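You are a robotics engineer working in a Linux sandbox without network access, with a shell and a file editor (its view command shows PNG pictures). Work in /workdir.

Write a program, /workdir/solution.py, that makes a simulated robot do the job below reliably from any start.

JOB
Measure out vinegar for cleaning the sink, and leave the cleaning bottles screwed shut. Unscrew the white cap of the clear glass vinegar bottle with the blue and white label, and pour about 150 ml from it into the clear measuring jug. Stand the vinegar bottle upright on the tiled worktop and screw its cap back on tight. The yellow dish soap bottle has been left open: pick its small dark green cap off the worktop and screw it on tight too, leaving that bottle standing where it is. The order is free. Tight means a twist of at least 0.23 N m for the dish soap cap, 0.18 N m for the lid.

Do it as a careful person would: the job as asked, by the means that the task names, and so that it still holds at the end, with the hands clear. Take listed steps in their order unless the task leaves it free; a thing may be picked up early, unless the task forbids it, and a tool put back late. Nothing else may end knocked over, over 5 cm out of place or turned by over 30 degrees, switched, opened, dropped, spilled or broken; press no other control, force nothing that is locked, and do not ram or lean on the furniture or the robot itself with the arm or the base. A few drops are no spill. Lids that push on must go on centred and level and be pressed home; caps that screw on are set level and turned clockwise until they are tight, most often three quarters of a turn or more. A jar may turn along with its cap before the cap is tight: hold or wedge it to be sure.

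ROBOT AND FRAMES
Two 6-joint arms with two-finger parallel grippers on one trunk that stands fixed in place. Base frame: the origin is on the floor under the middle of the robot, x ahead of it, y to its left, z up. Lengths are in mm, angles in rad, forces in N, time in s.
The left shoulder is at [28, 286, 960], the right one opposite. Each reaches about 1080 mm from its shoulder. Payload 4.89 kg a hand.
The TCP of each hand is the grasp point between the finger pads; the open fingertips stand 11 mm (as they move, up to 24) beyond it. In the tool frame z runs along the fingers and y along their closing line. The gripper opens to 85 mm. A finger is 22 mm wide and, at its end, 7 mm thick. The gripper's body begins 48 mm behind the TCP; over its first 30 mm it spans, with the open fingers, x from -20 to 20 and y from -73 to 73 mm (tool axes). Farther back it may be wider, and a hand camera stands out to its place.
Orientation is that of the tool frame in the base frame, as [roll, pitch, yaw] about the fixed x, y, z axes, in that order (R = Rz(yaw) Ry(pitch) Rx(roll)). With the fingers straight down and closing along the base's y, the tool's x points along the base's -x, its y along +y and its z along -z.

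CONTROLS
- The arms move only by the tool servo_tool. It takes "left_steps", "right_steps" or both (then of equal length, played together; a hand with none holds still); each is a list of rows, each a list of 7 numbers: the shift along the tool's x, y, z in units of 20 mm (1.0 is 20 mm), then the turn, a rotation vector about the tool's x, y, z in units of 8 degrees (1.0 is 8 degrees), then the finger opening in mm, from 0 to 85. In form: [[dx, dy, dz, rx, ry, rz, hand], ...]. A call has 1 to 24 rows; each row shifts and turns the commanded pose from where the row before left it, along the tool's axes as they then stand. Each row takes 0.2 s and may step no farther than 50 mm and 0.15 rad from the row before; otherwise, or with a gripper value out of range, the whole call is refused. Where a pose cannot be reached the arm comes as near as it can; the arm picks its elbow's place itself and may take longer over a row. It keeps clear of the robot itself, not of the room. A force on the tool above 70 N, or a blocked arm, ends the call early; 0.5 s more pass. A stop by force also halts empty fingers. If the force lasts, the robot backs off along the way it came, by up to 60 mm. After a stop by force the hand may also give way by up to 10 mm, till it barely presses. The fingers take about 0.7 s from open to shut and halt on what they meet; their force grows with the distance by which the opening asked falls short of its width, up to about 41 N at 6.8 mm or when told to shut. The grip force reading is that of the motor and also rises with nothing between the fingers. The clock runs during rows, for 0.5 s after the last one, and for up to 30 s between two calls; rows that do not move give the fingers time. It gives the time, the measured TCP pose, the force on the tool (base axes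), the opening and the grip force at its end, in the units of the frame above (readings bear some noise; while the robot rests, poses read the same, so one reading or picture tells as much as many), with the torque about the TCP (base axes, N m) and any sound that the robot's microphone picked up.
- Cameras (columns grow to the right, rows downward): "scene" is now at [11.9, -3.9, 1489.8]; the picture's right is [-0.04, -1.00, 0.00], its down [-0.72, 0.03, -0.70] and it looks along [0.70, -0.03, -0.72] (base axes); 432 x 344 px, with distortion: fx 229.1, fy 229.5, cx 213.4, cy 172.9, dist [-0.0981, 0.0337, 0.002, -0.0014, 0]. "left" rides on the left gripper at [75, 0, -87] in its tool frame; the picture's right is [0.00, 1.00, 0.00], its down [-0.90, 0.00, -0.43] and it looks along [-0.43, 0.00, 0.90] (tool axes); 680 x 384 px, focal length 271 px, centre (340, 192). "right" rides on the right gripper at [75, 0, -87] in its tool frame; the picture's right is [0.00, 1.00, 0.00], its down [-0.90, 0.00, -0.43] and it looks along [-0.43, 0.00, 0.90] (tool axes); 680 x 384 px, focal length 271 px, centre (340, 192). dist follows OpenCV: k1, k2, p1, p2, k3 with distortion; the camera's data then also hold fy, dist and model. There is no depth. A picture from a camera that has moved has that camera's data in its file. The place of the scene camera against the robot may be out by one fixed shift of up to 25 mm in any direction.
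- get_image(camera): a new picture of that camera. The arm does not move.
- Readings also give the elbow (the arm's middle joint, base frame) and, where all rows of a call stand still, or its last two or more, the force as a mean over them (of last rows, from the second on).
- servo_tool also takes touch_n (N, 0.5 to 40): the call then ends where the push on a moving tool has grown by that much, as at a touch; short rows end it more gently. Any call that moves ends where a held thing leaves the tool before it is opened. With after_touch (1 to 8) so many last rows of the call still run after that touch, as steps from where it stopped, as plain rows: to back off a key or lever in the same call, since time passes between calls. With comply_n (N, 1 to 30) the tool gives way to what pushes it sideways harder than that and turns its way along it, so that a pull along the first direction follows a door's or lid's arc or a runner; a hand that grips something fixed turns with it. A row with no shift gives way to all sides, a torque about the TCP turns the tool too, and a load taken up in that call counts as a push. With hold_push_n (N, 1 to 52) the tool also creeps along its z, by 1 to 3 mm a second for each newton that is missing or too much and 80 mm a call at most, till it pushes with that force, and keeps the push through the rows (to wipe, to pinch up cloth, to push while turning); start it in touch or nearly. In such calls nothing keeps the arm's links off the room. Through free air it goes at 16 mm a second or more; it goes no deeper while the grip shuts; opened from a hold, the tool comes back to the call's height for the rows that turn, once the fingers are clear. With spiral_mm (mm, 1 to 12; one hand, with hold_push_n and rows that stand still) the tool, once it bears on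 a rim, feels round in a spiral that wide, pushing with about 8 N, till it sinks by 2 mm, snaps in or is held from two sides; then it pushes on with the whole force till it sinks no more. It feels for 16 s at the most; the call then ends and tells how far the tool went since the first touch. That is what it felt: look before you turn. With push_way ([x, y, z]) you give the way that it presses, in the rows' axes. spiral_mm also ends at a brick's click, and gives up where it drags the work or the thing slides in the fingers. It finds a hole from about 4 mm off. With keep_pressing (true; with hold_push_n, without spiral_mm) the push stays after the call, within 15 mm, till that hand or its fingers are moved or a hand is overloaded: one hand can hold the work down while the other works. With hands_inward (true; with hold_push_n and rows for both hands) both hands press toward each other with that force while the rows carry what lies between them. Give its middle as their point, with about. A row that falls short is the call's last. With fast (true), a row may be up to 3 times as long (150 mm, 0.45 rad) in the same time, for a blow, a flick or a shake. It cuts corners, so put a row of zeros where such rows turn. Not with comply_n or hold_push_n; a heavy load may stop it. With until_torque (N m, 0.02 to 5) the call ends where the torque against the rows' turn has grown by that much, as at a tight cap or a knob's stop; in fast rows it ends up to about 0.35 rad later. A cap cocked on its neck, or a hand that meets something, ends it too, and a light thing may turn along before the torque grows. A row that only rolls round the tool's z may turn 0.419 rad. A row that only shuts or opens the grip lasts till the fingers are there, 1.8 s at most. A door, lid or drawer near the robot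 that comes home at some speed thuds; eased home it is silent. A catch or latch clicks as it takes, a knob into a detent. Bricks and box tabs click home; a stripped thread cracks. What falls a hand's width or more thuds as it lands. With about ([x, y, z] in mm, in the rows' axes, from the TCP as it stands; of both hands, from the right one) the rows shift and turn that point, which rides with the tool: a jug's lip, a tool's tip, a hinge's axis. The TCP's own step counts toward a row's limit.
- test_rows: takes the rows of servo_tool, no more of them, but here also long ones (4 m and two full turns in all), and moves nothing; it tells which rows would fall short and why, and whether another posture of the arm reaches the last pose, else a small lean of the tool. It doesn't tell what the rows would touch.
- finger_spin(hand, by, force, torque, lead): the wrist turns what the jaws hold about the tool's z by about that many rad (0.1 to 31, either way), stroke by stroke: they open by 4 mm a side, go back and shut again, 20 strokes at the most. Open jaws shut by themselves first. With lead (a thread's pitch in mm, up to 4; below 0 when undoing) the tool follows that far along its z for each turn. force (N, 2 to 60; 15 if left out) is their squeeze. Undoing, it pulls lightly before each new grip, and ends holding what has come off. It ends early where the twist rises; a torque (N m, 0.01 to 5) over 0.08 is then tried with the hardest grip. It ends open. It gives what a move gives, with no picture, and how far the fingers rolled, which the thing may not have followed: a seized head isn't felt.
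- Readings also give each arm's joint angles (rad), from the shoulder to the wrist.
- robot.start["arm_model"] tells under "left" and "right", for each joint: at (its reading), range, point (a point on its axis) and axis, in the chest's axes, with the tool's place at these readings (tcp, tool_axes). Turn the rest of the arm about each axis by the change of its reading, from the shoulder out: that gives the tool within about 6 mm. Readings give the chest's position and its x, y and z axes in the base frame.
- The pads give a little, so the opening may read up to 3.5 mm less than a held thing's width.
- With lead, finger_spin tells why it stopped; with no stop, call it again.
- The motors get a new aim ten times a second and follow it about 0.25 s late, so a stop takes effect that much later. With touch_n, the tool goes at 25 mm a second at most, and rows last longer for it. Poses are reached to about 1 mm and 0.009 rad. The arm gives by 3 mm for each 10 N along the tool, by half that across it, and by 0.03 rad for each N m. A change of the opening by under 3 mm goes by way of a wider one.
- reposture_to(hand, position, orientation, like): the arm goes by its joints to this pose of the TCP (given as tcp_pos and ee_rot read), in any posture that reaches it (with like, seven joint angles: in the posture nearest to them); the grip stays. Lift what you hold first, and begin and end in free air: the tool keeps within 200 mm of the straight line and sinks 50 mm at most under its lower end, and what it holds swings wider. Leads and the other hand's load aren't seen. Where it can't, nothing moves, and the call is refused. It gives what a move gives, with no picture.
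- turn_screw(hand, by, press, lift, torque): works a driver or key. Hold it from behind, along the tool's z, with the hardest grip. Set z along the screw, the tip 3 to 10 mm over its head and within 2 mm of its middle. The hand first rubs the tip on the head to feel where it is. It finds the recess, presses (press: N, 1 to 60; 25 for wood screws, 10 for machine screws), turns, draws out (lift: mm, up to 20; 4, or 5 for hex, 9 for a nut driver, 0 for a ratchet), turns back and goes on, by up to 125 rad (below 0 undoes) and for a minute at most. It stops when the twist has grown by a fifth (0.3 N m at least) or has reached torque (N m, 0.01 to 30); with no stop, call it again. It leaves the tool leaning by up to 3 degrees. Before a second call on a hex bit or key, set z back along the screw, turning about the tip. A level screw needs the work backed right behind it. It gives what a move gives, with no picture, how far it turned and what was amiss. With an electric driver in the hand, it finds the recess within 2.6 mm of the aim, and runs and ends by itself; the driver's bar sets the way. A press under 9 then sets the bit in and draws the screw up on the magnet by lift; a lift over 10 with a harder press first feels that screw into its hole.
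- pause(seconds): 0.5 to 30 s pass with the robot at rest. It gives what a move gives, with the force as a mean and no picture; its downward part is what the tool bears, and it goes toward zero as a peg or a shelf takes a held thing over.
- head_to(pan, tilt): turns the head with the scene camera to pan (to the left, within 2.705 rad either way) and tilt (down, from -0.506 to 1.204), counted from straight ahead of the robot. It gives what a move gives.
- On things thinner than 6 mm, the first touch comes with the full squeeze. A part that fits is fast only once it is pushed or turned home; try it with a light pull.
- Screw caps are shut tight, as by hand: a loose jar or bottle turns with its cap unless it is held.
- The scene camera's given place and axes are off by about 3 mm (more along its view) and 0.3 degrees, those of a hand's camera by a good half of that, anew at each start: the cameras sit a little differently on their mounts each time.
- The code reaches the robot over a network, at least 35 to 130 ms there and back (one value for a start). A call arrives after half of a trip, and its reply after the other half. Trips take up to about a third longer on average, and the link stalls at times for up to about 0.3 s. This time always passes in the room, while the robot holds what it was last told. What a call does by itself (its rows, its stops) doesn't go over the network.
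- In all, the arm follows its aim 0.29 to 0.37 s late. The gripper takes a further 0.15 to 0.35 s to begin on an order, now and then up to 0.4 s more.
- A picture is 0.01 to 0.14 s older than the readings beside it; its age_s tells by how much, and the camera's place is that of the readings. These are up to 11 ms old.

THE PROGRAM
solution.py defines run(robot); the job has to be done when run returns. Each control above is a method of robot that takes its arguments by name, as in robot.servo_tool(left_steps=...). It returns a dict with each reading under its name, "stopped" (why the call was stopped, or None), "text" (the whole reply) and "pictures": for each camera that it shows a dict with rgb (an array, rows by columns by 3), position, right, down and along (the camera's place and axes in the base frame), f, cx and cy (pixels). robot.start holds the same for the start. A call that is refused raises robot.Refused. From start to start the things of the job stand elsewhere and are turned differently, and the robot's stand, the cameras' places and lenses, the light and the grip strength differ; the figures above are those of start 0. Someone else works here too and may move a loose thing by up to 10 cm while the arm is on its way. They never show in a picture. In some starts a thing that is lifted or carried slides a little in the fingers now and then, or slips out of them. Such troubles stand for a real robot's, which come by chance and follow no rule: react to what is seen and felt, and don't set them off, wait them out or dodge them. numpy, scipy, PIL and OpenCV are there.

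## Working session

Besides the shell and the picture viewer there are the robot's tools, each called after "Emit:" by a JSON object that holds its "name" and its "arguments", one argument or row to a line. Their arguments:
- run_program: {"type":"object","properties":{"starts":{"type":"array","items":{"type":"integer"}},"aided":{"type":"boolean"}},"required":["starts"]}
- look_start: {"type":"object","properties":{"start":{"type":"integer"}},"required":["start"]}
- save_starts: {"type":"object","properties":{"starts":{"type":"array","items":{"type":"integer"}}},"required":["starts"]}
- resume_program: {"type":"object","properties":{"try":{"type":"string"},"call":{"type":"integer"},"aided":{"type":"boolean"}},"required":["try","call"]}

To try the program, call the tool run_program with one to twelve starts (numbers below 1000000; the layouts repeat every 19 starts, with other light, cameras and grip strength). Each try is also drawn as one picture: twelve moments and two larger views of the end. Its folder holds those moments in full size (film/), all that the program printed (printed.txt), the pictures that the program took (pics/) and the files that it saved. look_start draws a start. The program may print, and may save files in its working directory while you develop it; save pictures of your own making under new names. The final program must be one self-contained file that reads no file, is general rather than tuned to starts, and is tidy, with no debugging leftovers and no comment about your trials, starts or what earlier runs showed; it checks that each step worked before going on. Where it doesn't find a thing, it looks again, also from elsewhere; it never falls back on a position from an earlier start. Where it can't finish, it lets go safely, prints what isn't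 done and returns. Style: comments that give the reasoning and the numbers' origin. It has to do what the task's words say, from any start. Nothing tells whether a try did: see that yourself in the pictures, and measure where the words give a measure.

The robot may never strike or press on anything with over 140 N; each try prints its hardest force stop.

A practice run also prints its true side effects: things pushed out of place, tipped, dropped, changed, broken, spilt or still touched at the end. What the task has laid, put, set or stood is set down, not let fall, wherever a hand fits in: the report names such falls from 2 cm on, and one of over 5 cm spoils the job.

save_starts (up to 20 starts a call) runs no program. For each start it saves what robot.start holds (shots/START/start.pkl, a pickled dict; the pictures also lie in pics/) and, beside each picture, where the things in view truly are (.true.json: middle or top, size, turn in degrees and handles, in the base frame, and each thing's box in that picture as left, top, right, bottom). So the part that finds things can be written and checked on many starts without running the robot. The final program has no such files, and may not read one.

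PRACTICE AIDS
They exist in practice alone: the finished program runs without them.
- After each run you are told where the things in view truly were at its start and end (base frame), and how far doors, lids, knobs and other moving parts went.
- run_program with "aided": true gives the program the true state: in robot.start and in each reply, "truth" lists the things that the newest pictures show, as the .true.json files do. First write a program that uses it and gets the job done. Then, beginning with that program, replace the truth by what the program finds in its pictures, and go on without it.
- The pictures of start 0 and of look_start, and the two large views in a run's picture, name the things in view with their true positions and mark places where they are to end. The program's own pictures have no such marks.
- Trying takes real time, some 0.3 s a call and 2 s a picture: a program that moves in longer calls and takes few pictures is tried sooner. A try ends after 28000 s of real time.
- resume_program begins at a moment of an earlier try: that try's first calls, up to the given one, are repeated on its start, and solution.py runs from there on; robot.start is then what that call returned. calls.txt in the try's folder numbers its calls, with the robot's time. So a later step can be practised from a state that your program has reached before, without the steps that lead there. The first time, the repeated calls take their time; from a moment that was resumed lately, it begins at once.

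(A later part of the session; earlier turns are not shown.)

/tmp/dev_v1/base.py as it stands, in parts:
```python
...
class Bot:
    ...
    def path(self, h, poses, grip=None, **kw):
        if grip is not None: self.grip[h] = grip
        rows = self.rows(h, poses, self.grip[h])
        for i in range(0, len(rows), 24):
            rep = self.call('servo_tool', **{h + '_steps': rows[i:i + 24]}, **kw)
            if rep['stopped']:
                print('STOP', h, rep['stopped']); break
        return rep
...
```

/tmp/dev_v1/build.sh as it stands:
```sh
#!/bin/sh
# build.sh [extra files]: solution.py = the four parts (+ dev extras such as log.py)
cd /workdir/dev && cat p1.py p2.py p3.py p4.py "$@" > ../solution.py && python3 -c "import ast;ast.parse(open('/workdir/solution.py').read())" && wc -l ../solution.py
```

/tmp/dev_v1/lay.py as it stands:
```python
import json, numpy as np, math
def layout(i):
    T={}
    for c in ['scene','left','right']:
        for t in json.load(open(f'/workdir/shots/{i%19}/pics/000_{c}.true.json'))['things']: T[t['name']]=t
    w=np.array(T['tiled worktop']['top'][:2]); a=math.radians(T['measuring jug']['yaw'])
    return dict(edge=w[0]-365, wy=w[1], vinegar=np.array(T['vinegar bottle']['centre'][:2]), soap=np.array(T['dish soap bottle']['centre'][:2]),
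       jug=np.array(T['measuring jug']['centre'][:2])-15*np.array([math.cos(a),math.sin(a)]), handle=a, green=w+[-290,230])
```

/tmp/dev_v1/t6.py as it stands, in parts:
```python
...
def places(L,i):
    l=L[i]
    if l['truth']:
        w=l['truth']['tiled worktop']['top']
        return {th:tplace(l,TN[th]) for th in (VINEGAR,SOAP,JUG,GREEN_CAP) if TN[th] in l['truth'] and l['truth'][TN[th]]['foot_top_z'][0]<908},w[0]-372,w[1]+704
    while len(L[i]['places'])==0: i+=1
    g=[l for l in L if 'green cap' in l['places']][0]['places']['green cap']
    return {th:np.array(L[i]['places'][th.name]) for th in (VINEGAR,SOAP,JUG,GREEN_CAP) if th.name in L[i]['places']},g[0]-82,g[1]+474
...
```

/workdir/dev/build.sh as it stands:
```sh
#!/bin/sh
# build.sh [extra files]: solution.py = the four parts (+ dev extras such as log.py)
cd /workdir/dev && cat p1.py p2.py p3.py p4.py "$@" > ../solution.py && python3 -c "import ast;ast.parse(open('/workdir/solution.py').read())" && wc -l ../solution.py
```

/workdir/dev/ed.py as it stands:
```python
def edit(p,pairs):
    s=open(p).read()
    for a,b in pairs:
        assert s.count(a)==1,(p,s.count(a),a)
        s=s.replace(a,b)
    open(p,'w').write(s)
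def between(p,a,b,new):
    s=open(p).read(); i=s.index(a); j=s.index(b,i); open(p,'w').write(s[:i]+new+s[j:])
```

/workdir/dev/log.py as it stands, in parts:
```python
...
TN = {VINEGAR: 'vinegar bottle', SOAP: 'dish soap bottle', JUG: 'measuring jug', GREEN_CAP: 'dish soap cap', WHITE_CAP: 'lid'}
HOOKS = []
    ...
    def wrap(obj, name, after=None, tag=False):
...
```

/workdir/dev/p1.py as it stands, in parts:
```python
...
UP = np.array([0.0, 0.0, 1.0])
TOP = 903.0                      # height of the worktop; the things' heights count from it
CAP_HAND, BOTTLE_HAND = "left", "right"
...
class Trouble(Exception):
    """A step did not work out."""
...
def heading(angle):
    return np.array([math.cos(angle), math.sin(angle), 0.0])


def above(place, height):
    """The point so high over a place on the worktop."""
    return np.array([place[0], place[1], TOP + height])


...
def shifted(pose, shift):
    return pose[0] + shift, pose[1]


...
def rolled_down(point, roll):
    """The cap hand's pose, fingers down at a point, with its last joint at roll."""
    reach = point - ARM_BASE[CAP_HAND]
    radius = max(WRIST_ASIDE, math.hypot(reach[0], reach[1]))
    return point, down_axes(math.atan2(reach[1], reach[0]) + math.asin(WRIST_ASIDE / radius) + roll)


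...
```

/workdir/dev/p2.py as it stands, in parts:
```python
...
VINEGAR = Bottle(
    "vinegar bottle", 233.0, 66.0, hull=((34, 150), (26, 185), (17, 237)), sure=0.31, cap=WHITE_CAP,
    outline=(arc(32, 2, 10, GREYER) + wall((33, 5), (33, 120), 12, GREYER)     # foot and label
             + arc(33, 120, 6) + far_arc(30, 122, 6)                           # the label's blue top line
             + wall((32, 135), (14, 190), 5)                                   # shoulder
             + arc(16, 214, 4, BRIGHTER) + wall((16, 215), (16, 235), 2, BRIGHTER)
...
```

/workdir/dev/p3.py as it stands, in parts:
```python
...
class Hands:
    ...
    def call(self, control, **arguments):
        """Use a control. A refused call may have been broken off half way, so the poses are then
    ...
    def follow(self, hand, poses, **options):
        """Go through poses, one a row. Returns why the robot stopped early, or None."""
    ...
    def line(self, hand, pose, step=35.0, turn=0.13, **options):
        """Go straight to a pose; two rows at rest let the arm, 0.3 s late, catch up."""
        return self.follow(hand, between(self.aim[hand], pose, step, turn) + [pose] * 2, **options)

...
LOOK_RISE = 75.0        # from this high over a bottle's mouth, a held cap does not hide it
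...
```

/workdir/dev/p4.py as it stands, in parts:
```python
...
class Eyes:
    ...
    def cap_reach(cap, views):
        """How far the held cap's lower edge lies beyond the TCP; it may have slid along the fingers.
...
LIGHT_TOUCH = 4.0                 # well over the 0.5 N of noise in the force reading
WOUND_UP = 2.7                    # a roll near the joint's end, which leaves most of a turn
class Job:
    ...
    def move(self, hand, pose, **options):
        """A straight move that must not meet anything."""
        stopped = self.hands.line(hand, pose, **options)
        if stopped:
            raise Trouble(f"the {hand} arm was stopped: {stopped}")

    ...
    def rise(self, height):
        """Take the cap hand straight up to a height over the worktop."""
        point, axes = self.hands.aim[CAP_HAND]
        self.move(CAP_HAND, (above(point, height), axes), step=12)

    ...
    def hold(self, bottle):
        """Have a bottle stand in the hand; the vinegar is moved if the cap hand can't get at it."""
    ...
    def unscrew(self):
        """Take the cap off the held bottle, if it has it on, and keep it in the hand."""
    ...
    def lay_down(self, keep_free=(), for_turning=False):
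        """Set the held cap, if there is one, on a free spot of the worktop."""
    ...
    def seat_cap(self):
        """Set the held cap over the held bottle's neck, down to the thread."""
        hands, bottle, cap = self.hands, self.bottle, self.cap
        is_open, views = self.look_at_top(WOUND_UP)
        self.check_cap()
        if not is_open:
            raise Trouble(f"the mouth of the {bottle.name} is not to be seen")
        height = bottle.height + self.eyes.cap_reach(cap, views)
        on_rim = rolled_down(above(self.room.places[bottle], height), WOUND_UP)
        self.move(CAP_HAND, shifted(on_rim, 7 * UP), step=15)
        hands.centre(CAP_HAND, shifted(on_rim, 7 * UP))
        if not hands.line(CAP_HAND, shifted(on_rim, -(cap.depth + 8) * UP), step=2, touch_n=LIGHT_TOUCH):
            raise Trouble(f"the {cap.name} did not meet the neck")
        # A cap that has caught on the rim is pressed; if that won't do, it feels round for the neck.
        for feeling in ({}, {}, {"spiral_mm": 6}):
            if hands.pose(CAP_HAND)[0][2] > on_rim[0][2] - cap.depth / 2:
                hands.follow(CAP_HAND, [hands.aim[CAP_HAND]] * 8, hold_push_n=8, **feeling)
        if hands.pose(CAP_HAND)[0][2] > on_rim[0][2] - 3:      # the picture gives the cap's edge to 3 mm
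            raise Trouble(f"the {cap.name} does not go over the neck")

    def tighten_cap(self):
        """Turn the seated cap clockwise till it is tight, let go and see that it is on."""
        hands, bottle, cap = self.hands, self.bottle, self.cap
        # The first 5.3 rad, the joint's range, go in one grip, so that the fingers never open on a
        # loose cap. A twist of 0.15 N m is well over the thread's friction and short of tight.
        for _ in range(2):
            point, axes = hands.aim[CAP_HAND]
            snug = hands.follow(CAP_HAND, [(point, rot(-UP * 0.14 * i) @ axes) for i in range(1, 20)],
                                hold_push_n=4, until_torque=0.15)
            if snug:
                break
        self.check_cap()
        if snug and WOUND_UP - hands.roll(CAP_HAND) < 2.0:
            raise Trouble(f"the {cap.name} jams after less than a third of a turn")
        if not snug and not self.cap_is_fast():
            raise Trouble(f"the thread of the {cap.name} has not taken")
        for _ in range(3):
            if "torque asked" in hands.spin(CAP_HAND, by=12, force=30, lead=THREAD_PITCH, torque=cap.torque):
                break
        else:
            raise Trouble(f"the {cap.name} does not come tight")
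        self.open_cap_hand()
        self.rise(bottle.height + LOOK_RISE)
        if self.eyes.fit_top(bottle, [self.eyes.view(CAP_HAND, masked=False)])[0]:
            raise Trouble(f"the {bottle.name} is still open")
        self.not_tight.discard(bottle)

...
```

```bash
cd /workdir && cat dev/log.py; cat dev/fake.py; cat dev/x10.py; ls dev; cat dev/ed.py
```

```text
# ======== development logging (not part of the final program)
import json, time, traceback
TN = {VINEGAR: 'vinegar bottle', SOAP: 'dish soap bottle', JUG: 'measuring jug', GREEN_CAP: 'dish soap cap', WHITE_CAP: 'lid'}
HOOKS = []
def run(robot):
    job = Job(robot); h = job.hands; truth = {}; S = dict(n=0, tag='start'); log = open('looks.jsonl', 'w')
    def tp(th):
        t = truth.get(TN[th])
        if not t: return None
        p = np.array(t['centre'][:2], float)
        return p - 15 * heading(math.radians(t['yaw']))[:2] if th is JUG else p
    def note(rep):
        for t in rep.get('truth') or []:
            old = truth.get(t['name'])
            if old and 'foot_top_z' in t and old['foot_top_z'][0] < 908 and t['foot_top_z'][0] < 908 and apart(old['centre'], t['centre']) > 8:
                print('MOVED', S['n'], t['name'], old['centre'], t['centre'])
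            truth[t['name']] = t
    note(robot.start); call = h.call
    def logged(control, **kw):
        rep = call(control, **kw); S['n'] += 1; note(rep)
        extra = [l for l in rep['text'].split('\n') if not l.startswith(('left_', 'right_', 'left joints', 'right joints', 'chest', 'head', 'time_s', 'taken'))]
        if extra: print('   >>', S['n'], h.reading['time_s'], control, [e[:100] for e in extra])
        if control == 'get_image':
            log.write(json.dumps(dict(tag=S['tag'], cam=kw['camera'], n=S['n'], truth=truth, pose={k: [x.tolist() for x in h.pose(k)] for k in OTHER}, width={k: h.width(k) for k in OTHER},
                places={t.name: list(map(float, p)) for t, p in job.room.places.items()})) + '\n'); log.flush()
        return rep
    h.call = logged
    def wrap(obj, name, after=None, tag=False):
        f = getattr(obj, name)
        def g(*a, **k):
            old = S['tag']
            if tag:
                S['tag'] = name + ''.join('_' + TN[x] for x in a if isinstance(x, Thing)); print('==', S['n'], h.reading['time_s'], S['tag'])
            try: r = f(*a, **k)
            finally: S['tag'] = old
            if after: after(r, *a, **k)
            return r
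        setattr(obj, name, g)
    for name in 'survey search grasp unscrew pour pick_up turn_over lay_down seat_cap tighten_cap recover'.split(): wrap(job, name, tag=True)
    G = globals(); ba = G['best_among']
    def best(*a):
        S['best'] = ba(*a); return S['best']
    G['best_among'] = best
    def loc(r, th, views, anywhere=False, refine=True):
        m, p = S['best']; t = tp(th); k = job.room.places.get(th)
        if refine or k is p: print('  ', 'loc' if refine else 'SHIFTED', S['n'], th.name, len(views), r, round(m, 2), p.round(1), '' if t is None else f'err {(p - t).round(1)}', (job.room.handle and round(math.degrees(job.room.handle)), truth.get(TN[JUG], {}).get('yaw')) if th is JUG else '')
    wrap(job.eyes, 'locate', loc)
    def fit(r, b, views):
        t = tp(b); print('   top', b.name, r[0], np.round(r[1], 1).tolist(), '' if t is None else f'err {(np.mean(r[1], 0) - t).round(1)}', [[round(float(best_near([v], o, r[1][i], 6, 1, o is b.open_top)[0]), 2) for i, v in enumerate(views)] for o in (b.open_top, b.shut_top)])
    wrap(job.eyes, 'fit_top', fit)
    def reach(r, cap, views):
        view = views[-1]
        t = truth.get(TN[cap]); S['reach'] = r; p, R = h.pose('left')
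        print('   reach', r, round(match([view], cap.gripped, (p + r * R[:, 2])[None])[0], 2), t and (R.T @ (np.array(t['centre']) - p) + [0, 0, cap.height / 2]).round(1))
    wrap(job.eyes, 'cap_reach', reach)
    wrap(job, 'seat_cap', lambda r: print('   sunk', round(TOP + job.bottle.height + S['reach'] - h.pose('left')[0][2], 1), (h.pose('left')[0][:2] - job.room.places[job.bottle]).round(1)))
    wrap(job, 'weigh', lambda r, s: print('   weigh', s, round(job.tilt, 1), round(job.poured), job.full_weight))
    wrap(job, 'survey', lambda r: print('   worktop', job.room.front, job.room.left_end, truth.get('tiled worktop', {}).get('top')))
    wrap(h, 'spin', lambda r, *a, **k: print('   roll', h.roll('left'), h.width('left')))
    wrap(job.room, 'side_grasps', lambda r, b, without=(): without or print('   grasp', b.name, np.round(r[:1], 2)))
    wrap(job.room, 'vinegar_place', lambda r, *a: print('   place', r))
    wrap(job.room, 'cap_place', lambda r, *a: print('   capplace', r[0]))
    wrap(job.eyes, 'upside_down', lambda r, cap, v: print('   hollow', r, round(best_near([v], cap.hollow, job.room.places[cap], 1.0, 0.5, True)[0], 2), truth.get(TN[cap], {}).get('tilt')))
    wrap(job.room, 'pouring_way', lambda r, *a: print('   way', r))
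    for hook in HOOKS: hook(job, S, truth)
    t0 = time.process_time()
    try: job.run()
    except Exception: print('CRASH', traceback.format_exc()[-900:])
    print('cpu', round(time.process_time() - t0), 'calls', S['n'], 'time', h.reading['time_s'])
    print(' ' * 2500)
"""logic and planning test without the simulator: fake.py MODE seeds..."""
import sys,time,io,contextlib,traceback; sys.path.insert(0,'/workdir/dev')
exec(''.join(open(f'/workdir/dev/p{i}.py').read() for i in (1,2,3,4)))
from lay import layout
class Robot:
    class Refused(Exception): pass
    start={'pictures':{'left':1,'right':1}}
class World: pass
def trial(seed,mode):
    rng=np.random.default_rng(seed); L=layout(seed); W=World(); front=L['edge']-7; end=L['wy']+703
    P={VINEGAR:L['vinegar'],SOAP:L['soap'],JUG:L['jug'],GREEN_CAP:L['green']}; P={k:np.array(v,float) for k,v in P.items()}
    W.inv=set(); W.g=W.p=(999,''); W.open={SOAP}; W.tilt=0; W.carry=0; W.handle=L['handle']; notes=[]
    def ok(th,p):
        if p[0]<front+7+th.width/2+10 or p[0]>front+(310 if th is SOAP else 240): return False
        J=p if th is JUG else P[JUG]
        for o,q in {**P,th:p}.items():
            if o is not JUG and apart(q,J+83*heading(W.handle)[:2])<o.width/2+25: return False
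        return all(apart(p,q)>(th.width+o.width)/2+(10 if isinstance(th,Cap) else 30) for o,q in P.items() if o is not th)
    def scatter(th,at,lo,hi):
        for _ in range(500):
            p=at[:2]+rng.uniform(lo,hi)*heading(rng.uniform(0,7))[:2]
            if ok(th,p): P[th]=p; return
    if mode!='plain':
        for th in P: P[th]=P[th]+rng.normal(0,2.5,2)
        front+=rng.normal(0,4); end+=rng.normal(0,4); W.handle+=rng.normal(0,.08)
    if mode=='move': th=list(P)[rng.integers(4)]; scatter(th,P[th],50,100); notes.append(th.name)
    W.drop=rng.uniform(0,1500) if mode=='drop' else 1e9
    P0={k.name[:3]:(v-[front,0]).round().tolist() for k,v in P.items()}
    class H(Hands):
        def __init__(s,r):
            s.opening={'left':85.,'right':85.}; s.held={'left':None,'right':None}; s.spun=False
            s.aim={'left':(np.array([433,193,1259.]),down_axes(0)),'right':(np.array([365,-132,1259.]),down_axes(0))}
        def pose(s,h): return s.aim[h]
        def width(s,h): return s.held[h].width-1 if s.held[h] else s.opening[h]
        def roll(s,h): return solve_arm(h,s.aim[h]).joints[-1]
        def call(s,*a,**k): pass
        def weigh(s,h,t): return 6.5-max(0,W.tilt-85)*28*NEWTONS_PER_ML
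        def reposture(s,h,p): s.aim[h]=p
        def spin(s,h,by,**k):
            b=s.held['right']
            if by<0: W.open.add(b); s.aim[h]=rolled_down(s.aim[h][0],2.72); return 'come off'
            W.open.discard(b); s.held[h]=None; return 'torque asked'
        def grip(s,h,o):
            s.opening[h]=o; p=s.aim[h][0]
            if o==0:
                if h=='left' and p[2]>1100: s.held[h]=WHITE_CAP
                else:
                    for th in list(P):
                        if apart(P[th],p)<30 and isinstance(th,Cap)==(h=='left'): s.held[h]=th; W.at=P.pop(th)
            elif s.held[h]:
                th=s.held[h]; P[th]=p[:2].copy(); s.held[h]=None
                if h=='left' and s.aim[h][1][2,0]<-.6: W.inv.discard(th); P[th]=W.at; notes.append('q')
        def follow(s,h,poses,**k):
            for p in poses:
                if h=='left' and s.held[h] and p[0][2]>TOP+70:
                    W.carry+=np.linalg.norm(p[0]-s.aim[h][0])
                    if W.carry>W.drop and not k:
                        th=s.held[h]; s.held[h]=None; W.drop=1e9; scatter(th,p[0],0,130); notes.append(('drop',th.name,(P[th]-[front,0]).round().tolist() if th in P else None))
                        if rng.random()<.5: W.inv.add(th)
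                        return 'left the tool'
                if 'until_torque' in k and s.roll(h)<-1.8: return 'torque'
                if 'touch_n' in k and p[0][2]<s.aim[h][0][2]-.1 and s.held[h] and p[0][2]<poses[-1][0][2]+(8 if p[0][2]>1000 else 15): return 'touch'
                s.aim[h]=p
                A,B=(arm_balls(x,s.aim[x],s.width(x)) for x in (h,OTHER[h]))
                who=lambda:'/'.join(f.name for f in traceback.extract_stack()[-7:-2])
                if A is not None and B is not None:
                    g=gap_between(A,B)
                    if g<W.g[0]: W.g=(round(g),who())
                    g=gap_to_posts(A,[(*q,r,TOP+z) for t,q in P.items() if apart(q,p[0])>(20 if h=='left' else 115) for r,z in t.hull])
                    if g<W.p[0]: W.p=(round(g),who())
                if h=='right' and s.held[h]: W.tilt=max(W.tilt,math.degrees(math.acos(min(1,p[1][2]@side_axes(0,job.dip)[2]))))
    class E(Eyes):
        def view(s,*a,**k):
            v=World(); v.eye=0; return v
        def locate(s,th,views,anywhere=False,refine=True):
            if th not in P: return False
            if refine: s.room.places[th]=P[th].copy()
            s.room.handle=W.handle; return True
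        def fit_top(s,b,views): return b in W.open,[job.hands.aim['right'][0][:2]]*len(views)
        def cap_reach(s,*a): return 22
        def upside_down(s,cap,v): return cap in W.inv
    G=globals(); old=Hands,Eyes; G.update(Hands=H,Eyes=E,find_worktop=lambda v:(front,end)); job=Job(Robot()); G['Hands'],G['Eyes']=old
    hold=job.hold; n=[0]
    def h2(b): n[0]+=job.bottle is not b; hold(b)
    job.hold=h2
    out=io.StringIO(); t=time.time()
    with contextlib.redirect_stdout(out):
        try: job.run()
        except Exception: print('CRASH',traceback.format_exc()[-700:])
    lines=[l for l in dict.fromkeys(out.getvalue().strip().split('\n')) if 'left the tool' not in l]; good='All done' in lines[-1]
    print(seed,'ok ' if good else 'BAD',f'holds {n[0]} carry {W.carry:.0f} cpu {time.time()-t:.0f}',W.g,W.p,notes,lines[:-1] if good else (lines,P0,round(W.handle,1),front),flush=True)
if __name__=='__main__':
    for s in range(*map(int,sys.argv[2:5])): trial(s,sys.argv[1])

def run(robot):
    h = Hands(robot); rng = np.random.default_rng(0); res = {}
    for i in range(8):
        xy = np.array([rng.uniform(520, 740), rng.uniform(0, 300)])
        rim = rolled_down(np.array([*xy, 1185.]), WOUND_UP)
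        for k in ('none', 'centre', 'once', 'steps'):
            h.line('left', rolled_down(np.array([*(xy + rng.normal(0, 2, 2)), 1235.]), WOUND_UP - .3))
            h.line('left', shifted(rim, (7 if k != 'steps' else 13) * UP), step=15)
            if k == 'centre': h.centre('left', shifted(rim, 7 * UP))
            for _ in range({'once': 1, 'steps': 3}.get(k, 0)):
                miss = (rim[0] - h.pose('left')[0]) * [1, 1, 0]
                h.line('left', shifted(h.aim['left'], (miss if k == 'once' else .7 * miss) - 3 * UP), step=2)
            h.line('left', (np.array([*h.aim['left'][0][:2], 1185.]), h.aim['left'][1]), step=2)
            res.setdefault(k, []).append(round(apart(h.pose('left')[0], xy), 1))
    for k, v in res.items(): print(k, v, np.mean(v).round(2))
base.py
build.sh
capeval.py
ds.py
e1.py
e2.py
e3.py
e4.py
e5.py
ed.py
fake.py
final_v1.py
final_v2.py
job0.py
lay.py
log.py
margins.py
mont.py
p1.py
p2.py
p2_stub.py
p3.py
p4.py
pickeval.py
pickeval2.py
pickeval3.py
probe_seat.py
sum.sh
t1.py
t2.py
t3.py
t4.py
t5.py
t6.py
t7.py
t8.py
t9.py
tplan.py
vs.py
vt.py
x1.py
x10.py
x2.py
x3.py
x4.py
x5.py
x9.py
def edit(p,pairs):
    s=open(p).read()
    for a,b in pairs:
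        assert s.count(a)==1,(p,s.count(a),a)
        s=s.replace(a,b)
    open(p,'w').write(s)
def between(p,a,b,new):
    s=open(p).read(); i=s.index(a); j=s.index(b,i); open(p,'w').write(s[:i]+new+s[j:])
```

```bash
cd /workdir && cp dev/final_v2.py solution.py && sed -n 1,125p dev/p3.py; cat dev/x9.py; cat dev/probe_seat.py; sed -n 278,296p dev/p4.py
```

```text
# ---------------------------------------------------------------------------- driving the robot

class Hands:
    """The robot's controls in terms of poses in the base frame."""

    def __init__(self, robot):
        self.robot = robot
        self.reading = dict(robot.start)
        self.opening = {"left": 85.0, "right": 85.0}
        # Rows go on from the commanded pose, not from the measured one, so it is kept here.
        self.aim = {hand: self.pose(hand) for hand in self.opening}

    def call(self, control, **arguments):
        """Use a control. A refused call may have been broken off half way, so the poses are then
        read anew; one that moves nothing is simply repeated."""
        try:
            reply = getattr(self.robot, control)(**arguments)
        except self.robot.Refused:
            if control not in ("pause", "get_image"):
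                self.call("pause", seconds=0.5)
                self.aim = {hand: self.pose(hand) for hand in self.aim}
                raise
            reply = getattr(self.robot, control)(**arguments)
        self.reading.update(reply)
        return reply

    def pose(self, hand):
        return (np.array(self.reading[hand + "_tcp_pos"], float),
                Rotation.from_euler("xyz", self.reading[hand + "_ee_rot"]).as_matrix())

    def width(self, hand):
        return self.reading[hand + "_grip_width"]

    def roll(self, hand):
        return self.reading[hand + "_joint angles"][-1]

    def weigh(self, hand, seconds):
        """The weight that the hand bears, in N; its noise is about 0.14 / sqrt(seconds)."""
        return -self.call("pause", seconds=seconds)[hand + "_mean force"][2]

    def follow(self, hand, poses, **options):
        """Go through poses, one a row. Returns why the robot stopped early, or None."""
        for first in range(0, len(poses), 24):
            rows, (point, axes) = [], self.aim[hand]
            for next_point, next_axes in poses[first:first + 24]:
                shift = axes.T @ (next_point - point) / 20.0
                swing = rotvec(axes.T @ next_axes) / math.radians(8.0)
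                rows.append([*shift.tolist(), *swing.tolist(), self.opening[hand]])
                point, axes = next_point, next_axes
            reply = self.call("servo_tool", **{hand + "_steps": rows}, **options)
            # A row that falls short ends the call too, without counting as a stop.
            stopped = reply["stopped"] or ("a row fell short" if "out of reach" in reply["text"] else None)
            self.aim[hand] = self.pose(hand) if stopped or "hold_push_n" in options else (point, axes)
            if stopped:
                return stopped
        return None

    def line(self, hand, pose, step=35.0, turn=0.13, **options):
        """Go straight to a pose; two rows at rest let the arm, 0.3 s late, catch up."""
        return self.follow(hand, between(self.aim[hand], pose, step, turn) + [pose] * 2, **options)

    def centre(self, hand, pose):
        """Work off the joints' play of about 1 mm by the measured pose."""
        for _ in range(4):
            point, axes = self.pose(hand)
            miss, swing = pose[0] - point, rotvec(pose[1] @ axes.T)
            if math.hypot(miss[0], miss[1]) < 0.6 and np.linalg.norm(swing) < 0.01:
                break
            aim = self.aim[hand]
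            self.line(hand, (aim[0] + 0.7 * miss, rot(0.7 * swing) @ aim[1]))

    def grip(self, hand, opening):
        """Set the fingers; the second row lets them settle, as they may begin up to 0.75 s late."""
        self.opening[hand] = float(opening)
        self.follow(hand, [self.aim[hand]])
        self.follow(hand, [self.aim[hand]])

    def spin(self, hand, **arguments):
        stopped = self.call("finger_spin", hand=hand, **arguments)["stopped"]
        self.aim[hand] = self.pose(hand)
        return stopped or ""

    def reposture(self, hand, pose):
        self.call("reposture_to", hand=hand, position=pose[0].tolist(), like=solve_arm(hand, pose).joints,
                  orientation=Rotation.from_matrix(pose[1]).as_euler("xyz").tolist())
        self.aim[hand] = self.pose(hand)


# ---------------------------------------------------------------------------- planning

GRIP_HEIGHT = 82.0      # both bottles are straight here, and the wrist clears the worktop
STAND_OFF = 110.0       # the bottle hand comes down this far short of a bottle and looks again
CAP_OPENING = 55.0      # leaves 11 mm or more on either side of a cap
HOVER = 60.0            # at this height the cap hand and its cap pass over another cap
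LOOK_RISE = 75.0        # from this high over a bottle's mouth, a held cap does not hide it
OVER_ALL = 290.0        # at this height the cap hand is clear of all that stands there
STEEPEST = 102.0        # degrees of tilt; by then the bottle would be nearly empty
SAFE_GAP, AMPLE_GAP = 8.0, 35.0
SPARE_REACH = 10.0      # a closer look may show a thing this much farther off
BARE_DEPTH = 250.0      # the crockery begins this far behind the worktop's front edge
# Where the crockery, the kettle and the tall things at the back are, measured from pictures, as
# (distance from the front edge, height, length from the left end).
CLUTTER = ((275, 70, 2000), (300, 250, 270), (480, 290, 2000))
CUPBOARD_DEPTH, CUPBOARD_Z = 365.0, 1435.0   # the wall cupboard's handles and underside


def skimming_height(axes):
    """The TCP's height at which nearly shut fingertips, 24 mm beyond it and 22 mm wide, clear the worktop."""
    return 24 * abs(axes[2, 2]) + 11 * abs(axes[2, 0]) + 1.5


def ways_across(start, goal, levels, either_way):
    """Rows' poses of the ways from start to goal that cross between these heights: first the
    straight ones, then those that bow up or toward the robot. If either_way, also with the hand
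    rolling the long way round, as it may have to, to stay in its joint's range."""
    for bow in ([0, 0, 0], [0, 0, 100], [-120, 0, 0], [-240, 0, 0]):
        for level in levels:
            a, b = ((np.array([*pose[0][:2], z]), pose[1]) for pose, z in zip((start, goal), level))
            halfway = a[1] @ rot(rotvec(a[1].T @ b[1]) / 2)
            for roll in (0.0, math.pi) if either_way else (0.0,):
                via = (a[0] + b[0]) / 2 + bow, rot(UP * roll) @ halfway
                # A row at rest at each corner keeps the arm from cutting it.
                yield [pose for leg in ((start, a), (a, via), (via, b), (b, goal))

# dev hook: calls that are broken off half way
def _hook(job, S, truth):
    real = job.robot
    class R:
        Refused = real.Refused
        start = real.start
        done = set()
        def __getattr__(s, name):
            f = getattr(real, name)
            def g(**kw):
                key = (S['tag'], name)
                steps = [k for k in kw if k.endswith('_steps')]
                long = not steps or len(kw[steps[0]]) > 14
                if key in WHERE and key not in s.done and long:
                    s.done.add(key)
                    for k in steps: kw[k] = kw[k][:len(kw[k]) // 2]
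                    if name != 'get_image': f(**kw)
                    print('BROKE', S['n'], key)
                    raise real.Refused('the controller broke the call off; the robot may have moved')
                return f(**kw)
            return g
    odd = 1
    WHERE = {('survey', 'reposture_to'), ('pour', 'pause'), ('pour', 'servo_tool'), ('seat_cap', 'servo_tool'), ('unscrew', 'get_image'), ('grasp_dish soap bottle', 'servo_tool')}
    if odd: WHERE = {('unscrew', 'finger_spin'), ('lay_down', 'servo_tool'), ('tighten_cap', 'servo_tool'), ('pick_up_dish soap cap', 'servo_tool'), ('tighten_cap', 'finger_spin')}
    job.hands.robot = R()
HOOKS.append(_hook)
import numpy as np
from scipy.spatial.transform import Rotation
def show(robot):
    r=robot.get_image(camera='left')
    r2=robot.pause(seconds=1)
    p=np.array(r2['left_tcp_pos']); R=Rotation.from_euler('xyz',r2['left_ee_rot']).as_matrix()
    T={t['name']:t for t in r['truth']}; l,b=T['lid'],T['vinegar bottle']
    print(p, r2['left_ee_rot'], r2['left_mean force'],r2['left_moment'],'lid',l['centre'],l['tilt'],l['yaw'],(R.T@(np.array(l['centre'])-p)).round(1),'bot',b['centre'],b['tilt'],b['yaw'],b['foot_top_z'])
    return r2
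def run(robot):
    r=show(robot); print(r['right_tcp_pos'],r['right_ee_rot'],r['right_mean force'],r['right_moment'],r['left_gripper_force'])
    for k in range(5):
        r=robot.servo_tool(left_steps=[[0,0,0,0,0,1.0,0]]*7,hold_push_n=4,until_torque=0.15); print(r['stopped']); show(robot)
        if r['stopped']: break
                self.regrip()
                return
            self.move(BOTTLE_HAND, over)
        raise Trouble(f"the {bottle.name} is not where it was seen")

    def regrip(self):
        """Let the bottle settle flat on its foot between the fingers, and grip it again."""
        self.hands.grip(BOTTLE_HAND, self.bottle.width + 10)
        self.hands.grip(BOTTLE_HAND, 0)
        if not self.grips(BOTTLE_HAND, self.bottle):
            raise Trouble(f"the {self.bottle.name} is not in the hand")
        self.room.places[self.bottle] = self.hands.pose(BOTTLE_HAND)[0][:2]

    def release(self):
        """Let go of the bottle, back off the way the hand came in, and rest."""
        if self.bottle is None:
            return
        self.set_down()
        self.hands.grip(BOTTLE_HAND, 85)
```

```bash
cd /workdir && ls; ls -d */ | head; grep -l "mean force" -r --include=*.py . | head -20
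```

```text
dev
pics
runs
shots
solution.py
start0
dev/
pics/
runs/
shots/
start0/
./solution.py
./dev/final_v2.py
./dev/final_v1.py
./dev/base.py
./dev/p3.py
./dev/probe_seat.py
./runs/007_start1/solution.py
./runs/016_start105/solution.py
./runs/027_start150/solution.py
./runs/023_start151/solution.py
./runs/028_start152/solution.py
./runs/009_start26/solution.py
./runs/035_start164/solution.py
./runs/027_start155/solution.py
./runs/011_start69/solution.py
./runs/023_start160/solution.py
./runs/023_start154/solution.py
./runs/023_start152/solution.py
./runs/023_start157/solution.py
./runs/019_start114/solution.py
```

```bash
cd /workdir && ls runs | tail -14; for d in runs/03[3-7]_*; do echo "== $d"; awk '/^def run\(robot\)/{n++} n>=2' $d/solution.py | tail -32; cat $d/printed.txt | head -30; done 2>/dev/null | head -190
```

```text
029_start169
029_start170
029_start171
029_start172
029_start173
030_start164
031_start164
032_start170
033_start170
034_start164
035_start164
036_start170
037_start170
038_start164
== runs/033_start170
498.6 [ 755.3  200.7 1099.8] [-1.06, -0.1, 0.34] lid [756.0, 200.0, 1087.0] 0 [ 1.   0.2 12.8] bot [755.0, 200.0, 996.0] 0
None ['the left tool went since the first touch: [2.0, -6.0, 0.6]']
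517.5 [ 757.   194.2 1100.3] [-2.99, 9.69, 8.03] lid [757.0, 194.0, 1088.0] 1 [ 0.1  0.4 12.3] bot [757.0, 197.0, 997.0] 2
None ['the left tool went since the first touch: [0.7, 10.7, -0.1]']
536.0 [ 758.   204.8 1100.4] [-4.04, -6.87, 7.82] lid [758.0, 204.0, 1088.0] 1 [ 0.3  0.5 12.4] bot [757.0, 202.0, 997.0] 2
== runs/034_start164
431.0 [ 595.4  -63.3 1161.6] [0.01, 0.15, -0.01] lid [596.0, -65.0, 1145.0] 0 [ 1.7  0.5 16.6] bot [593.0, -60.0, 1019.0] 0
None ['the left tool went since the first touch: [6.1, -0.5, 0.0]']
449.9 [ 601.4  -64.5 1161.4] [-0.71, 1.88, 8.18] lid [602.0, -65.0, 1145.0] 0 [ 0.7 -0.2 16.4] bot [593.0, -60.0, 1020.0] 0
None ['the left tool went since the first touch: [5.8, -1.2, 0.0]']
468.4 [ 607.   -65.8 1161.5] [-0.02, 2.87, 8.6] lid [608.0, -67.0, 1145.0] 0 [ 1.5 -0.2 16.5] bot [592.0, -61.0, 1020.0] 0
== runs/035_start164
0 -1 [ 0.7  0.1 -0.6] [-0.4 -0.2 -0.1] [ 0.4 -0.1 -0. ] [593.3, -60.1, 986.1] 
3 0 [-0.2  2.9 -1.6] [0.3 0.1 0.1] [ 0.1  0.  -0.1] [593.3, -60.1, 986.1] 
-6 0 [ 0.1 -3.1 -2. ] [ 0.2 -0.1 -0. ] [-0.2  0.   0.1] [593.3, -60.1, 986.1] 
3 0 [-0.6 -0.9 -1.6] [-0.1  0.  -0.2] [ 0.2 -0.  -0.1] [593.3, -60.1, 986.1] 
4 0 [-0.1  3.4 -1.7] [ 0.1 -0.2  0. ] [-0.1  0.  -0.2] [593.3, -60.1, 986.1] 
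-8 0 [-0.2 -3.9 -1.8] [-0.3 -0.1 -0.2] [ 0.1  0.  -0.1] [593.3, -60.1, 986.1] 
4 0 [ 0.3  0.3 -0.8] [-0.2  0.   0. ] [ 0.2  0.1 -0.2] [593.3, -60.1, 986.1] 
5 0 [ 1.   4.2 -1.8] [ 0.1 -0.1 -0. ] [ 0.2 -0.   0. ] [593.3, -60.1, 986.1] 
-10 0 [ 0.2 -5.  -1.7] [ 0.1 -0.1  0.2] [ 0.1 -0.3  0.3] [593.3, -60.1, 986.1] 
5 0 [-0.   0.2 -1.8] [-0.2 -0.1  0.1] [ 0.1  0.3 -0.1] [593.3, -60.1, 986.1] 
== runs/036_start170
0 -1 [ 0.  -0.4 -1.2] [0.1 0.9 1.1] [-0.2 -0.5 -0.2] [644.3, 324.1, 992.8] 
3 0 [ 0.2  2.1 -1.1] [ 0.4 -2.5 -0.1] [-0.9  2.3  0. ] [644.1, 323.5, 992.9] 
-6 0 [-0.2 -2.5 -1.1] [-0.4  3.  -0.3] [ 0.4 -3.3 -0.4] [644.5, 325.1, 992.8] 
3 0 [ 0.2 -0.9 -1.2] [-0.4  1.4  0.2] [ 0.2 -1.7 -0.6] [644.3, 324.5, 992.6] 
4 0 [ 0.3  2.6 -1.8] [ 0.3 -2.9  0.3] [-0.8  2.8 -0. ] [644.0, 323.7, 992.6] 
-8 0 [ 0.1 -3.3 -1.8] [-0.5  4.1 -0.4] [ 0.3 -5.  -1.4] [644.5, 325.4, 993.0] 
4 0 [ 0.5 -0.7 -1.9] [-0.7  0.5  0.3] [ 0.8 -0.9 -0.5] [644.5, 324.3, 992.6] 
5 0 [ 0.7  3.4 -2.1] [-0.5 -3.1  0. ] [-0.   3.8 -0. ] [644.2, 323.2, 993.0] 
-10 0 [ 0.2 -4.4 -1. ] [-0.7  4.5 -0.6] [ 1.3 -5.8 -1.8] [644.9, 325.9, 992.9] 
5 0 [-0.  -0.8 -1. ] [ 0.1 -0.1  0.2] [-0.1 -0.6 -0.1] [644.5, 324.4, 992.7] 
== runs/037_start170
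0 -1 [ 0.2 -0.2 -0. ] [-0.9  0.5  2.3] [ 0.9 -0.3 -0.4] [752.5, 197.9, 985.5] 
3 0 [ 0.8  2.4 -1.8] [-1.5 -2.8  0.7] [ 1.8  2.6 -0.1] [752.2, 197.2, 985.3] 
-6 0 [ 0.3 -1.6 -1.1] [-0.7  3.1  0.3] [ 1.1 -2.7 -1.1] [752.6, 198.5, 985.6] 
3 0 [ 0.5  0.3 -0.9] [-0.3  0.1  0.1] [0.2 0.3 0. ] [752.2, 198.0, 985.4] 
4 0 [ 0.5  3.1 -1. ] [-0.3 -3.6  0. ] [ 0.1  3.4 -0.5] [751.8, 197.2, 985.3] 
-8 0 [ 0.8 -2.6 -1.1] [-1.1  4.1 -0.4] [ 0.8 -4.3 -1.2] [752.9, 198.8, 985.8] 
4 0 [ 0.7  0.  -1.2] [-0.4 -0.5  0.2] [ 0.2  0.1 -0.1] [752.6, 198.1, 985.5] 
5 0 [ 0.6  3.9 -1.2] [-1.  -4.5 -0. ] [ 0.5  4.5 -0.8] [751.7, 196.7, 985.7] 
-10 0 [ 0.8 -3.4 -1. ] [-0.9  4.2 -0.4] [ 1.4 -4.4 -1.4] [753.3, 198.8, 985.8] 
5 0 [ 0.9 -0.3 -1.2] [-0.4 -0.2  0.1] [ 0.6 -0.5 -0.5] [752.6, 198.2, 985.6] 
```

```bash
cd /workdir && tail -22 runs/035_start164/solution.py; tail -22 runs/036_start170/solution.py; cat runs/029_start164/printed.txt; cat runs/029_start164/calls.txt | tail -130 | head -75
```

```text
import numpy as np
from scipy.spatial.transform import Rotation
def run(robot):
    p0=np.array(robot.start['left_tcp_pos']); R=Rotation.from_euler('xyz',robot.start['left_ee_rot']).as_matrix()
    def go(y,z=0,n=2,**k):
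        r=robot.servo_tool(left_steps=[[0,y/20/n,z/20/n,0,0,0,0]]*n+[[0]*7]*4,**k)
        print(y,z,(R.T@(np.array(r['left_tcp_pos'])-p0)).round(1),(R.T@np.array(r.get('left_mean force',r['left_ft_force']))).round(1),(R.T@np.array(r.get('right_mean force',r['right_ft_force']))).round(1),r['right_tcp_pos'],(r['stopped'] or '')[:20])
    go(0,-1)
    for a in (3,4,5):
        go(a); go(-2*a,n=4); go(a)
import numpy as np
from scipy.spatial.transform import Rotation
def run(robot):
    p0=np.array(robot.start['left_tcp_pos']); R=Rotation.from_euler('xyz',robot.start['left_ee_rot']).as_matrix()
    def go(y,z=0,n=2,**k):
        r=robot.servo_tool(left_steps=[[0,y/20/n,z/20/n,0,0,0,0]]*n+[[0]*7]*4,**k)
        print(y,z,(R.T@(np.array(r['left_tcp_pos'])-p0)).round(1),(R.T@np.array(r.get('left_mean force',r['left_ft_force']))).round(1),(R.T@np.array(r.get('right_mean force',r['right_ft_force']))).round(1),r['right_tcp_pos'],(r['stopped'] or '')[:20])
    go(0,-1)
    for a in (3,4,5):
        go(a); go(-2*a,n=4); go(a)
Trouble: the thread of the white cap has not taken
Trouble: the thread of the white cap has not taken
Poured 146 ml by weight. All done.
139 511.0 s servo_tool
140 511.9 s servo_tool
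141 516.4 s servo_tool
142 516.4 s get_image
143 522.1 s servo_tool
144 524.4 s servo_tool
145 524.4 s get_image
146 526.2 s servo_tool
147 527.5 s servo_tool
148 530.1 s servo_tool
149 532.4 s servo_tool
150 534.7 s servo_tool
151 539.3 s servo_tool
152 543.9 s servo_tool
153 547.0 s servo_tool
154 550.1 s servo_tool
155 551.8 s servo_tool
156 553.1 s servo_tool
157 554.0 s servo_tool
158 556.7 s servo_tool
159 559.0 s servo_tool
160 562.1 s servo_tool
161 562.1 s get_image
162 568.8 s servo_tool
163 571.7 s servo_tool
164 574.8 s servo_tool
165 576.1 s servo_tool
166 577.0 s servo_tool
167 578.9 s servo_tool
168 582.6 s servo_tool
169 582.6 s get_image
170 586.7 s servo_tool
171 586.8 s get_image
172 589.8 s servo_tool
173 591.1 s servo_tool
174 592.4 s servo_tool
175 593.7 s servo_tool
176 594.6 s servo_tool
177 596.3 s servo_tool
178 599.6 s servo_tool
179 599.6 s get_image
180 600.2 s get_image
181 603.4 s servo_tool
182 603.4 s get_image
183 609.7 s servo_tool
184 611.8 s servo_tool
185 612.7 s servo_tool
186 614.2 s servo_tool
187 615.1 s servo_tool
188 617.1 s servo_tool
189 618.0 s servo_tool
190 622.5 s servo_tool
191 622.5 s get_image
192 628.2 s servo_tool
193 630.5 s servo_tool
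194 630.5 s get_image
195 632.3 s servo_tool
196 633.6 s servo_tool
197 635.0 s servo_tool
198 636.3 s servo_tool
199 637.6 s servo_tool
200 640.2 s servo_tool
201 644.7 s servo_tool
202 649.2 s servo_tool
203 650.8 s servo_tool
204 652.1 s servo_tool
205 689.9 s finger_spin
206 691.1 s servo_tool
207 692.0 s servo_tool
208 694.3 s servo_tool
209 694.4 s get_image
210 699.2 s servo_tool
211 701.0 s servo_tool
212 701.9 s servo_tool
213 704.5 s servo_tool
```

```bash
cd /workdir && python3 - <<'E'
import sys; sys.path.insert(0,'dev')
from ed import *
between('dev/p4.py','        height = bottle.height + self.eyes.cap_reach(cap, views)','    def tighten_cap','''        on_rim = above(self.room.places[bottle], bottle.height + self.eyes.cap_reach(cap, views))
        self.move(CAP_HAND, rolled_down(on_rim + 14 * UP, WOUND_UP), step=15)
        # The joints' play depends on the way they last moved, so it is worked off while going down.
        # That ends 5 mm over the rim, as the picture gives the cap's edge no better.
        for _ in range(3):
            miss = (on_rim - hands.pose(CAP_HAND)[0]) * [1, 1, 0]
            self.move(CAP_HAND, shifted(hands.aim[CAP_HAND], 0.7 * miss - 3 * UP), step=2)
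        deepest = shifted(hands.aim[CAP_HAND], -(cap.depth + 13) * UP)
        if not hands.line(CAP_HAND, deepest, step=2, touch_n=LIGHT_TOUCH):
            raise Trouble(f"the {cap.name} did not meet the neck")
        # A light push takes the cap past the rim's edge; if that won't do, it feels round for the neck.
        for feeling in ({}, {"spiral_mm": 6}):
            hands.follow(CAP_HAND, [hands.aim[CAP_HAND]] * 8, hold_push_n=8, **feeling)
            if self.cap_is_over_neck():
                return
        raise Trouble(f"the {cap.name} does not go over the neck")

    def cap_is_over_neck(self):
        """Ease the held cap up and nudge it 3 mm each way. A neck inside it pushes back with about
        2.7 N each time, while over the rim it moves freely."""
        pose = self.hands.aim[CAP_HAND]
        resistance = 0.0
        for way in (pose[1][:, 1], -pose[1][:, 1]):
            self.move(CAP_HAND, shifted(pose, 3 * way + 2 * UP), step=1.5)
            resistance -= self.hands.force(CAP_HAND, 1) @ way / 2
        self.move(CAP_HAND, pose, step=1.5)
        return resistance > 1.0

''')
edit('dev/p3.py',[('''    def weigh(self, hand, seconds):
        """The weight that the hand bears, in N; its noise is about 0.14 / sqrt(seconds)."""
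        return -self.call("pause", seconds=seconds)[hand + "_mean force"][2]
''','''    def force(self, hand, seconds):
        """The mean force on the resting hand; its noise is about 0.14 / sqrt(seconds)."""
        return np.array(self.call("pause", seconds=seconds)[hand + "_mean force"])

    def weigh(self, hand, seconds):
        return -self.force(hand, seconds)[2]
''')])
edit('dev/fake.py',[("    hold=job.hold; n=[0]\n","    job.cap_is_over_neck=lambda:True\n    hold=job.hold; n=[0]\n")])
edit('dev/log.py',[("    wrap(job, 'weigh', lambda","""    wrap(h, 'force', lambda r, hand, s: hand == 'left' and print('   nudge', (h.pose('left')[1].T @ r).round(1), round(TOP + job.bottle.height + S['reach'] - h.pose('left')[0][2], 1)))
    wrap(job, 'cap_is_over_neck', lambda r: print('   over', r, round(TOP + job.bottle.height + S['reach'] - h.pose('left')[0][2], 1), (h.pose('left')[0][:2] - job.room.places[job.bottle]).round(1)))
    wrap(job, 'weigh', lambda""")])
E
export OMP_NUM_THREADS=1; timeout 550 python3 dev/fake.py plain 0 3; dev/build.sh log.py; cat dev/sum.sh
```

```text
0 ok  holds 2 carry 1897 cpu 3 (9, 'attempt/<lambda>/shut/seat_cap/line') (29, 'h2/hold/grasp/move/line') [] []
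1 ok  holds 2 carry 1646 cpu 4 (26, 'attempt/<lambda>/shut/seat_cap/line') (31, 'trial/run/attempt/measure_vinegar/pour') [] []
2 ok  holds 2 carry 1618 cpu 2 (9, 'run/attempt/<lambda>/shut/tighten_cap') (31, 'trial/run/attempt/measure_vinegar/pour') [] []
1577 ../solution.py
#!/bin/sh
# short digest of runs
for r in "$@"; do echo "#### $r"; grep -E 'Trouble|SHIFTED|MOVED|CRASH|Error|False 0|Poured|sunk|first touch|search|weigh 30' $r/printed.txt | cut -c1-130 | tr '\n' ';' | sed 's/  */ /g'; echo; done
```

```bash
cd /workdir && cat > dev/x11.py <<'E'

# dev hook: no pouring; seat each cap several times with an injected miss
def _hook(job, S, truth):
    h = job.hands; rng = np.random.default_rng(int(abs(h.pose('left')[0][0]) * 10)); off = [0.0]
    look = job.look_at_top
    def look2(r):
        res = look(r); job.room.places[job.bottle] = job.room.places[job.bottle] + off[0] * heading(rng.uniform(0, 7))[:2]; return res
    job.look_at_top = look2
    over = job.cap_is_over_neck
    def over2():
        r = over(); h.call('get_image', camera='left'); c, b = truth[TN[job.cap]], truth[TN[job.bottle]]
        print('SEAT', job.cap.name, off[0], r, (np.array(c['centre']) - b['centre']).round(1), c['tilt']); return r
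    job.cap_is_over_neck = over2
    seat = job.seat_cap
    def seat2():
        for o in (3.0, 4.5):
            off[0] = o
            try: seat()
            except Trouble as t: print('SEAT trouble', t)
            off[0] = 0.0
            job.rise(job.bottle.height + LOOK_RISE)
        seat()
    job.seat_cap = seat2
    def mv():
        job.hold(VINEGAR); job.unscrew(); job.lay_down(); job.poured = 150
    job.measure_vinegar = mv
HOOKS.append(_hook)
E
dev/build.sh log.py x11.py
```

```text
1604 ../solution.py
```

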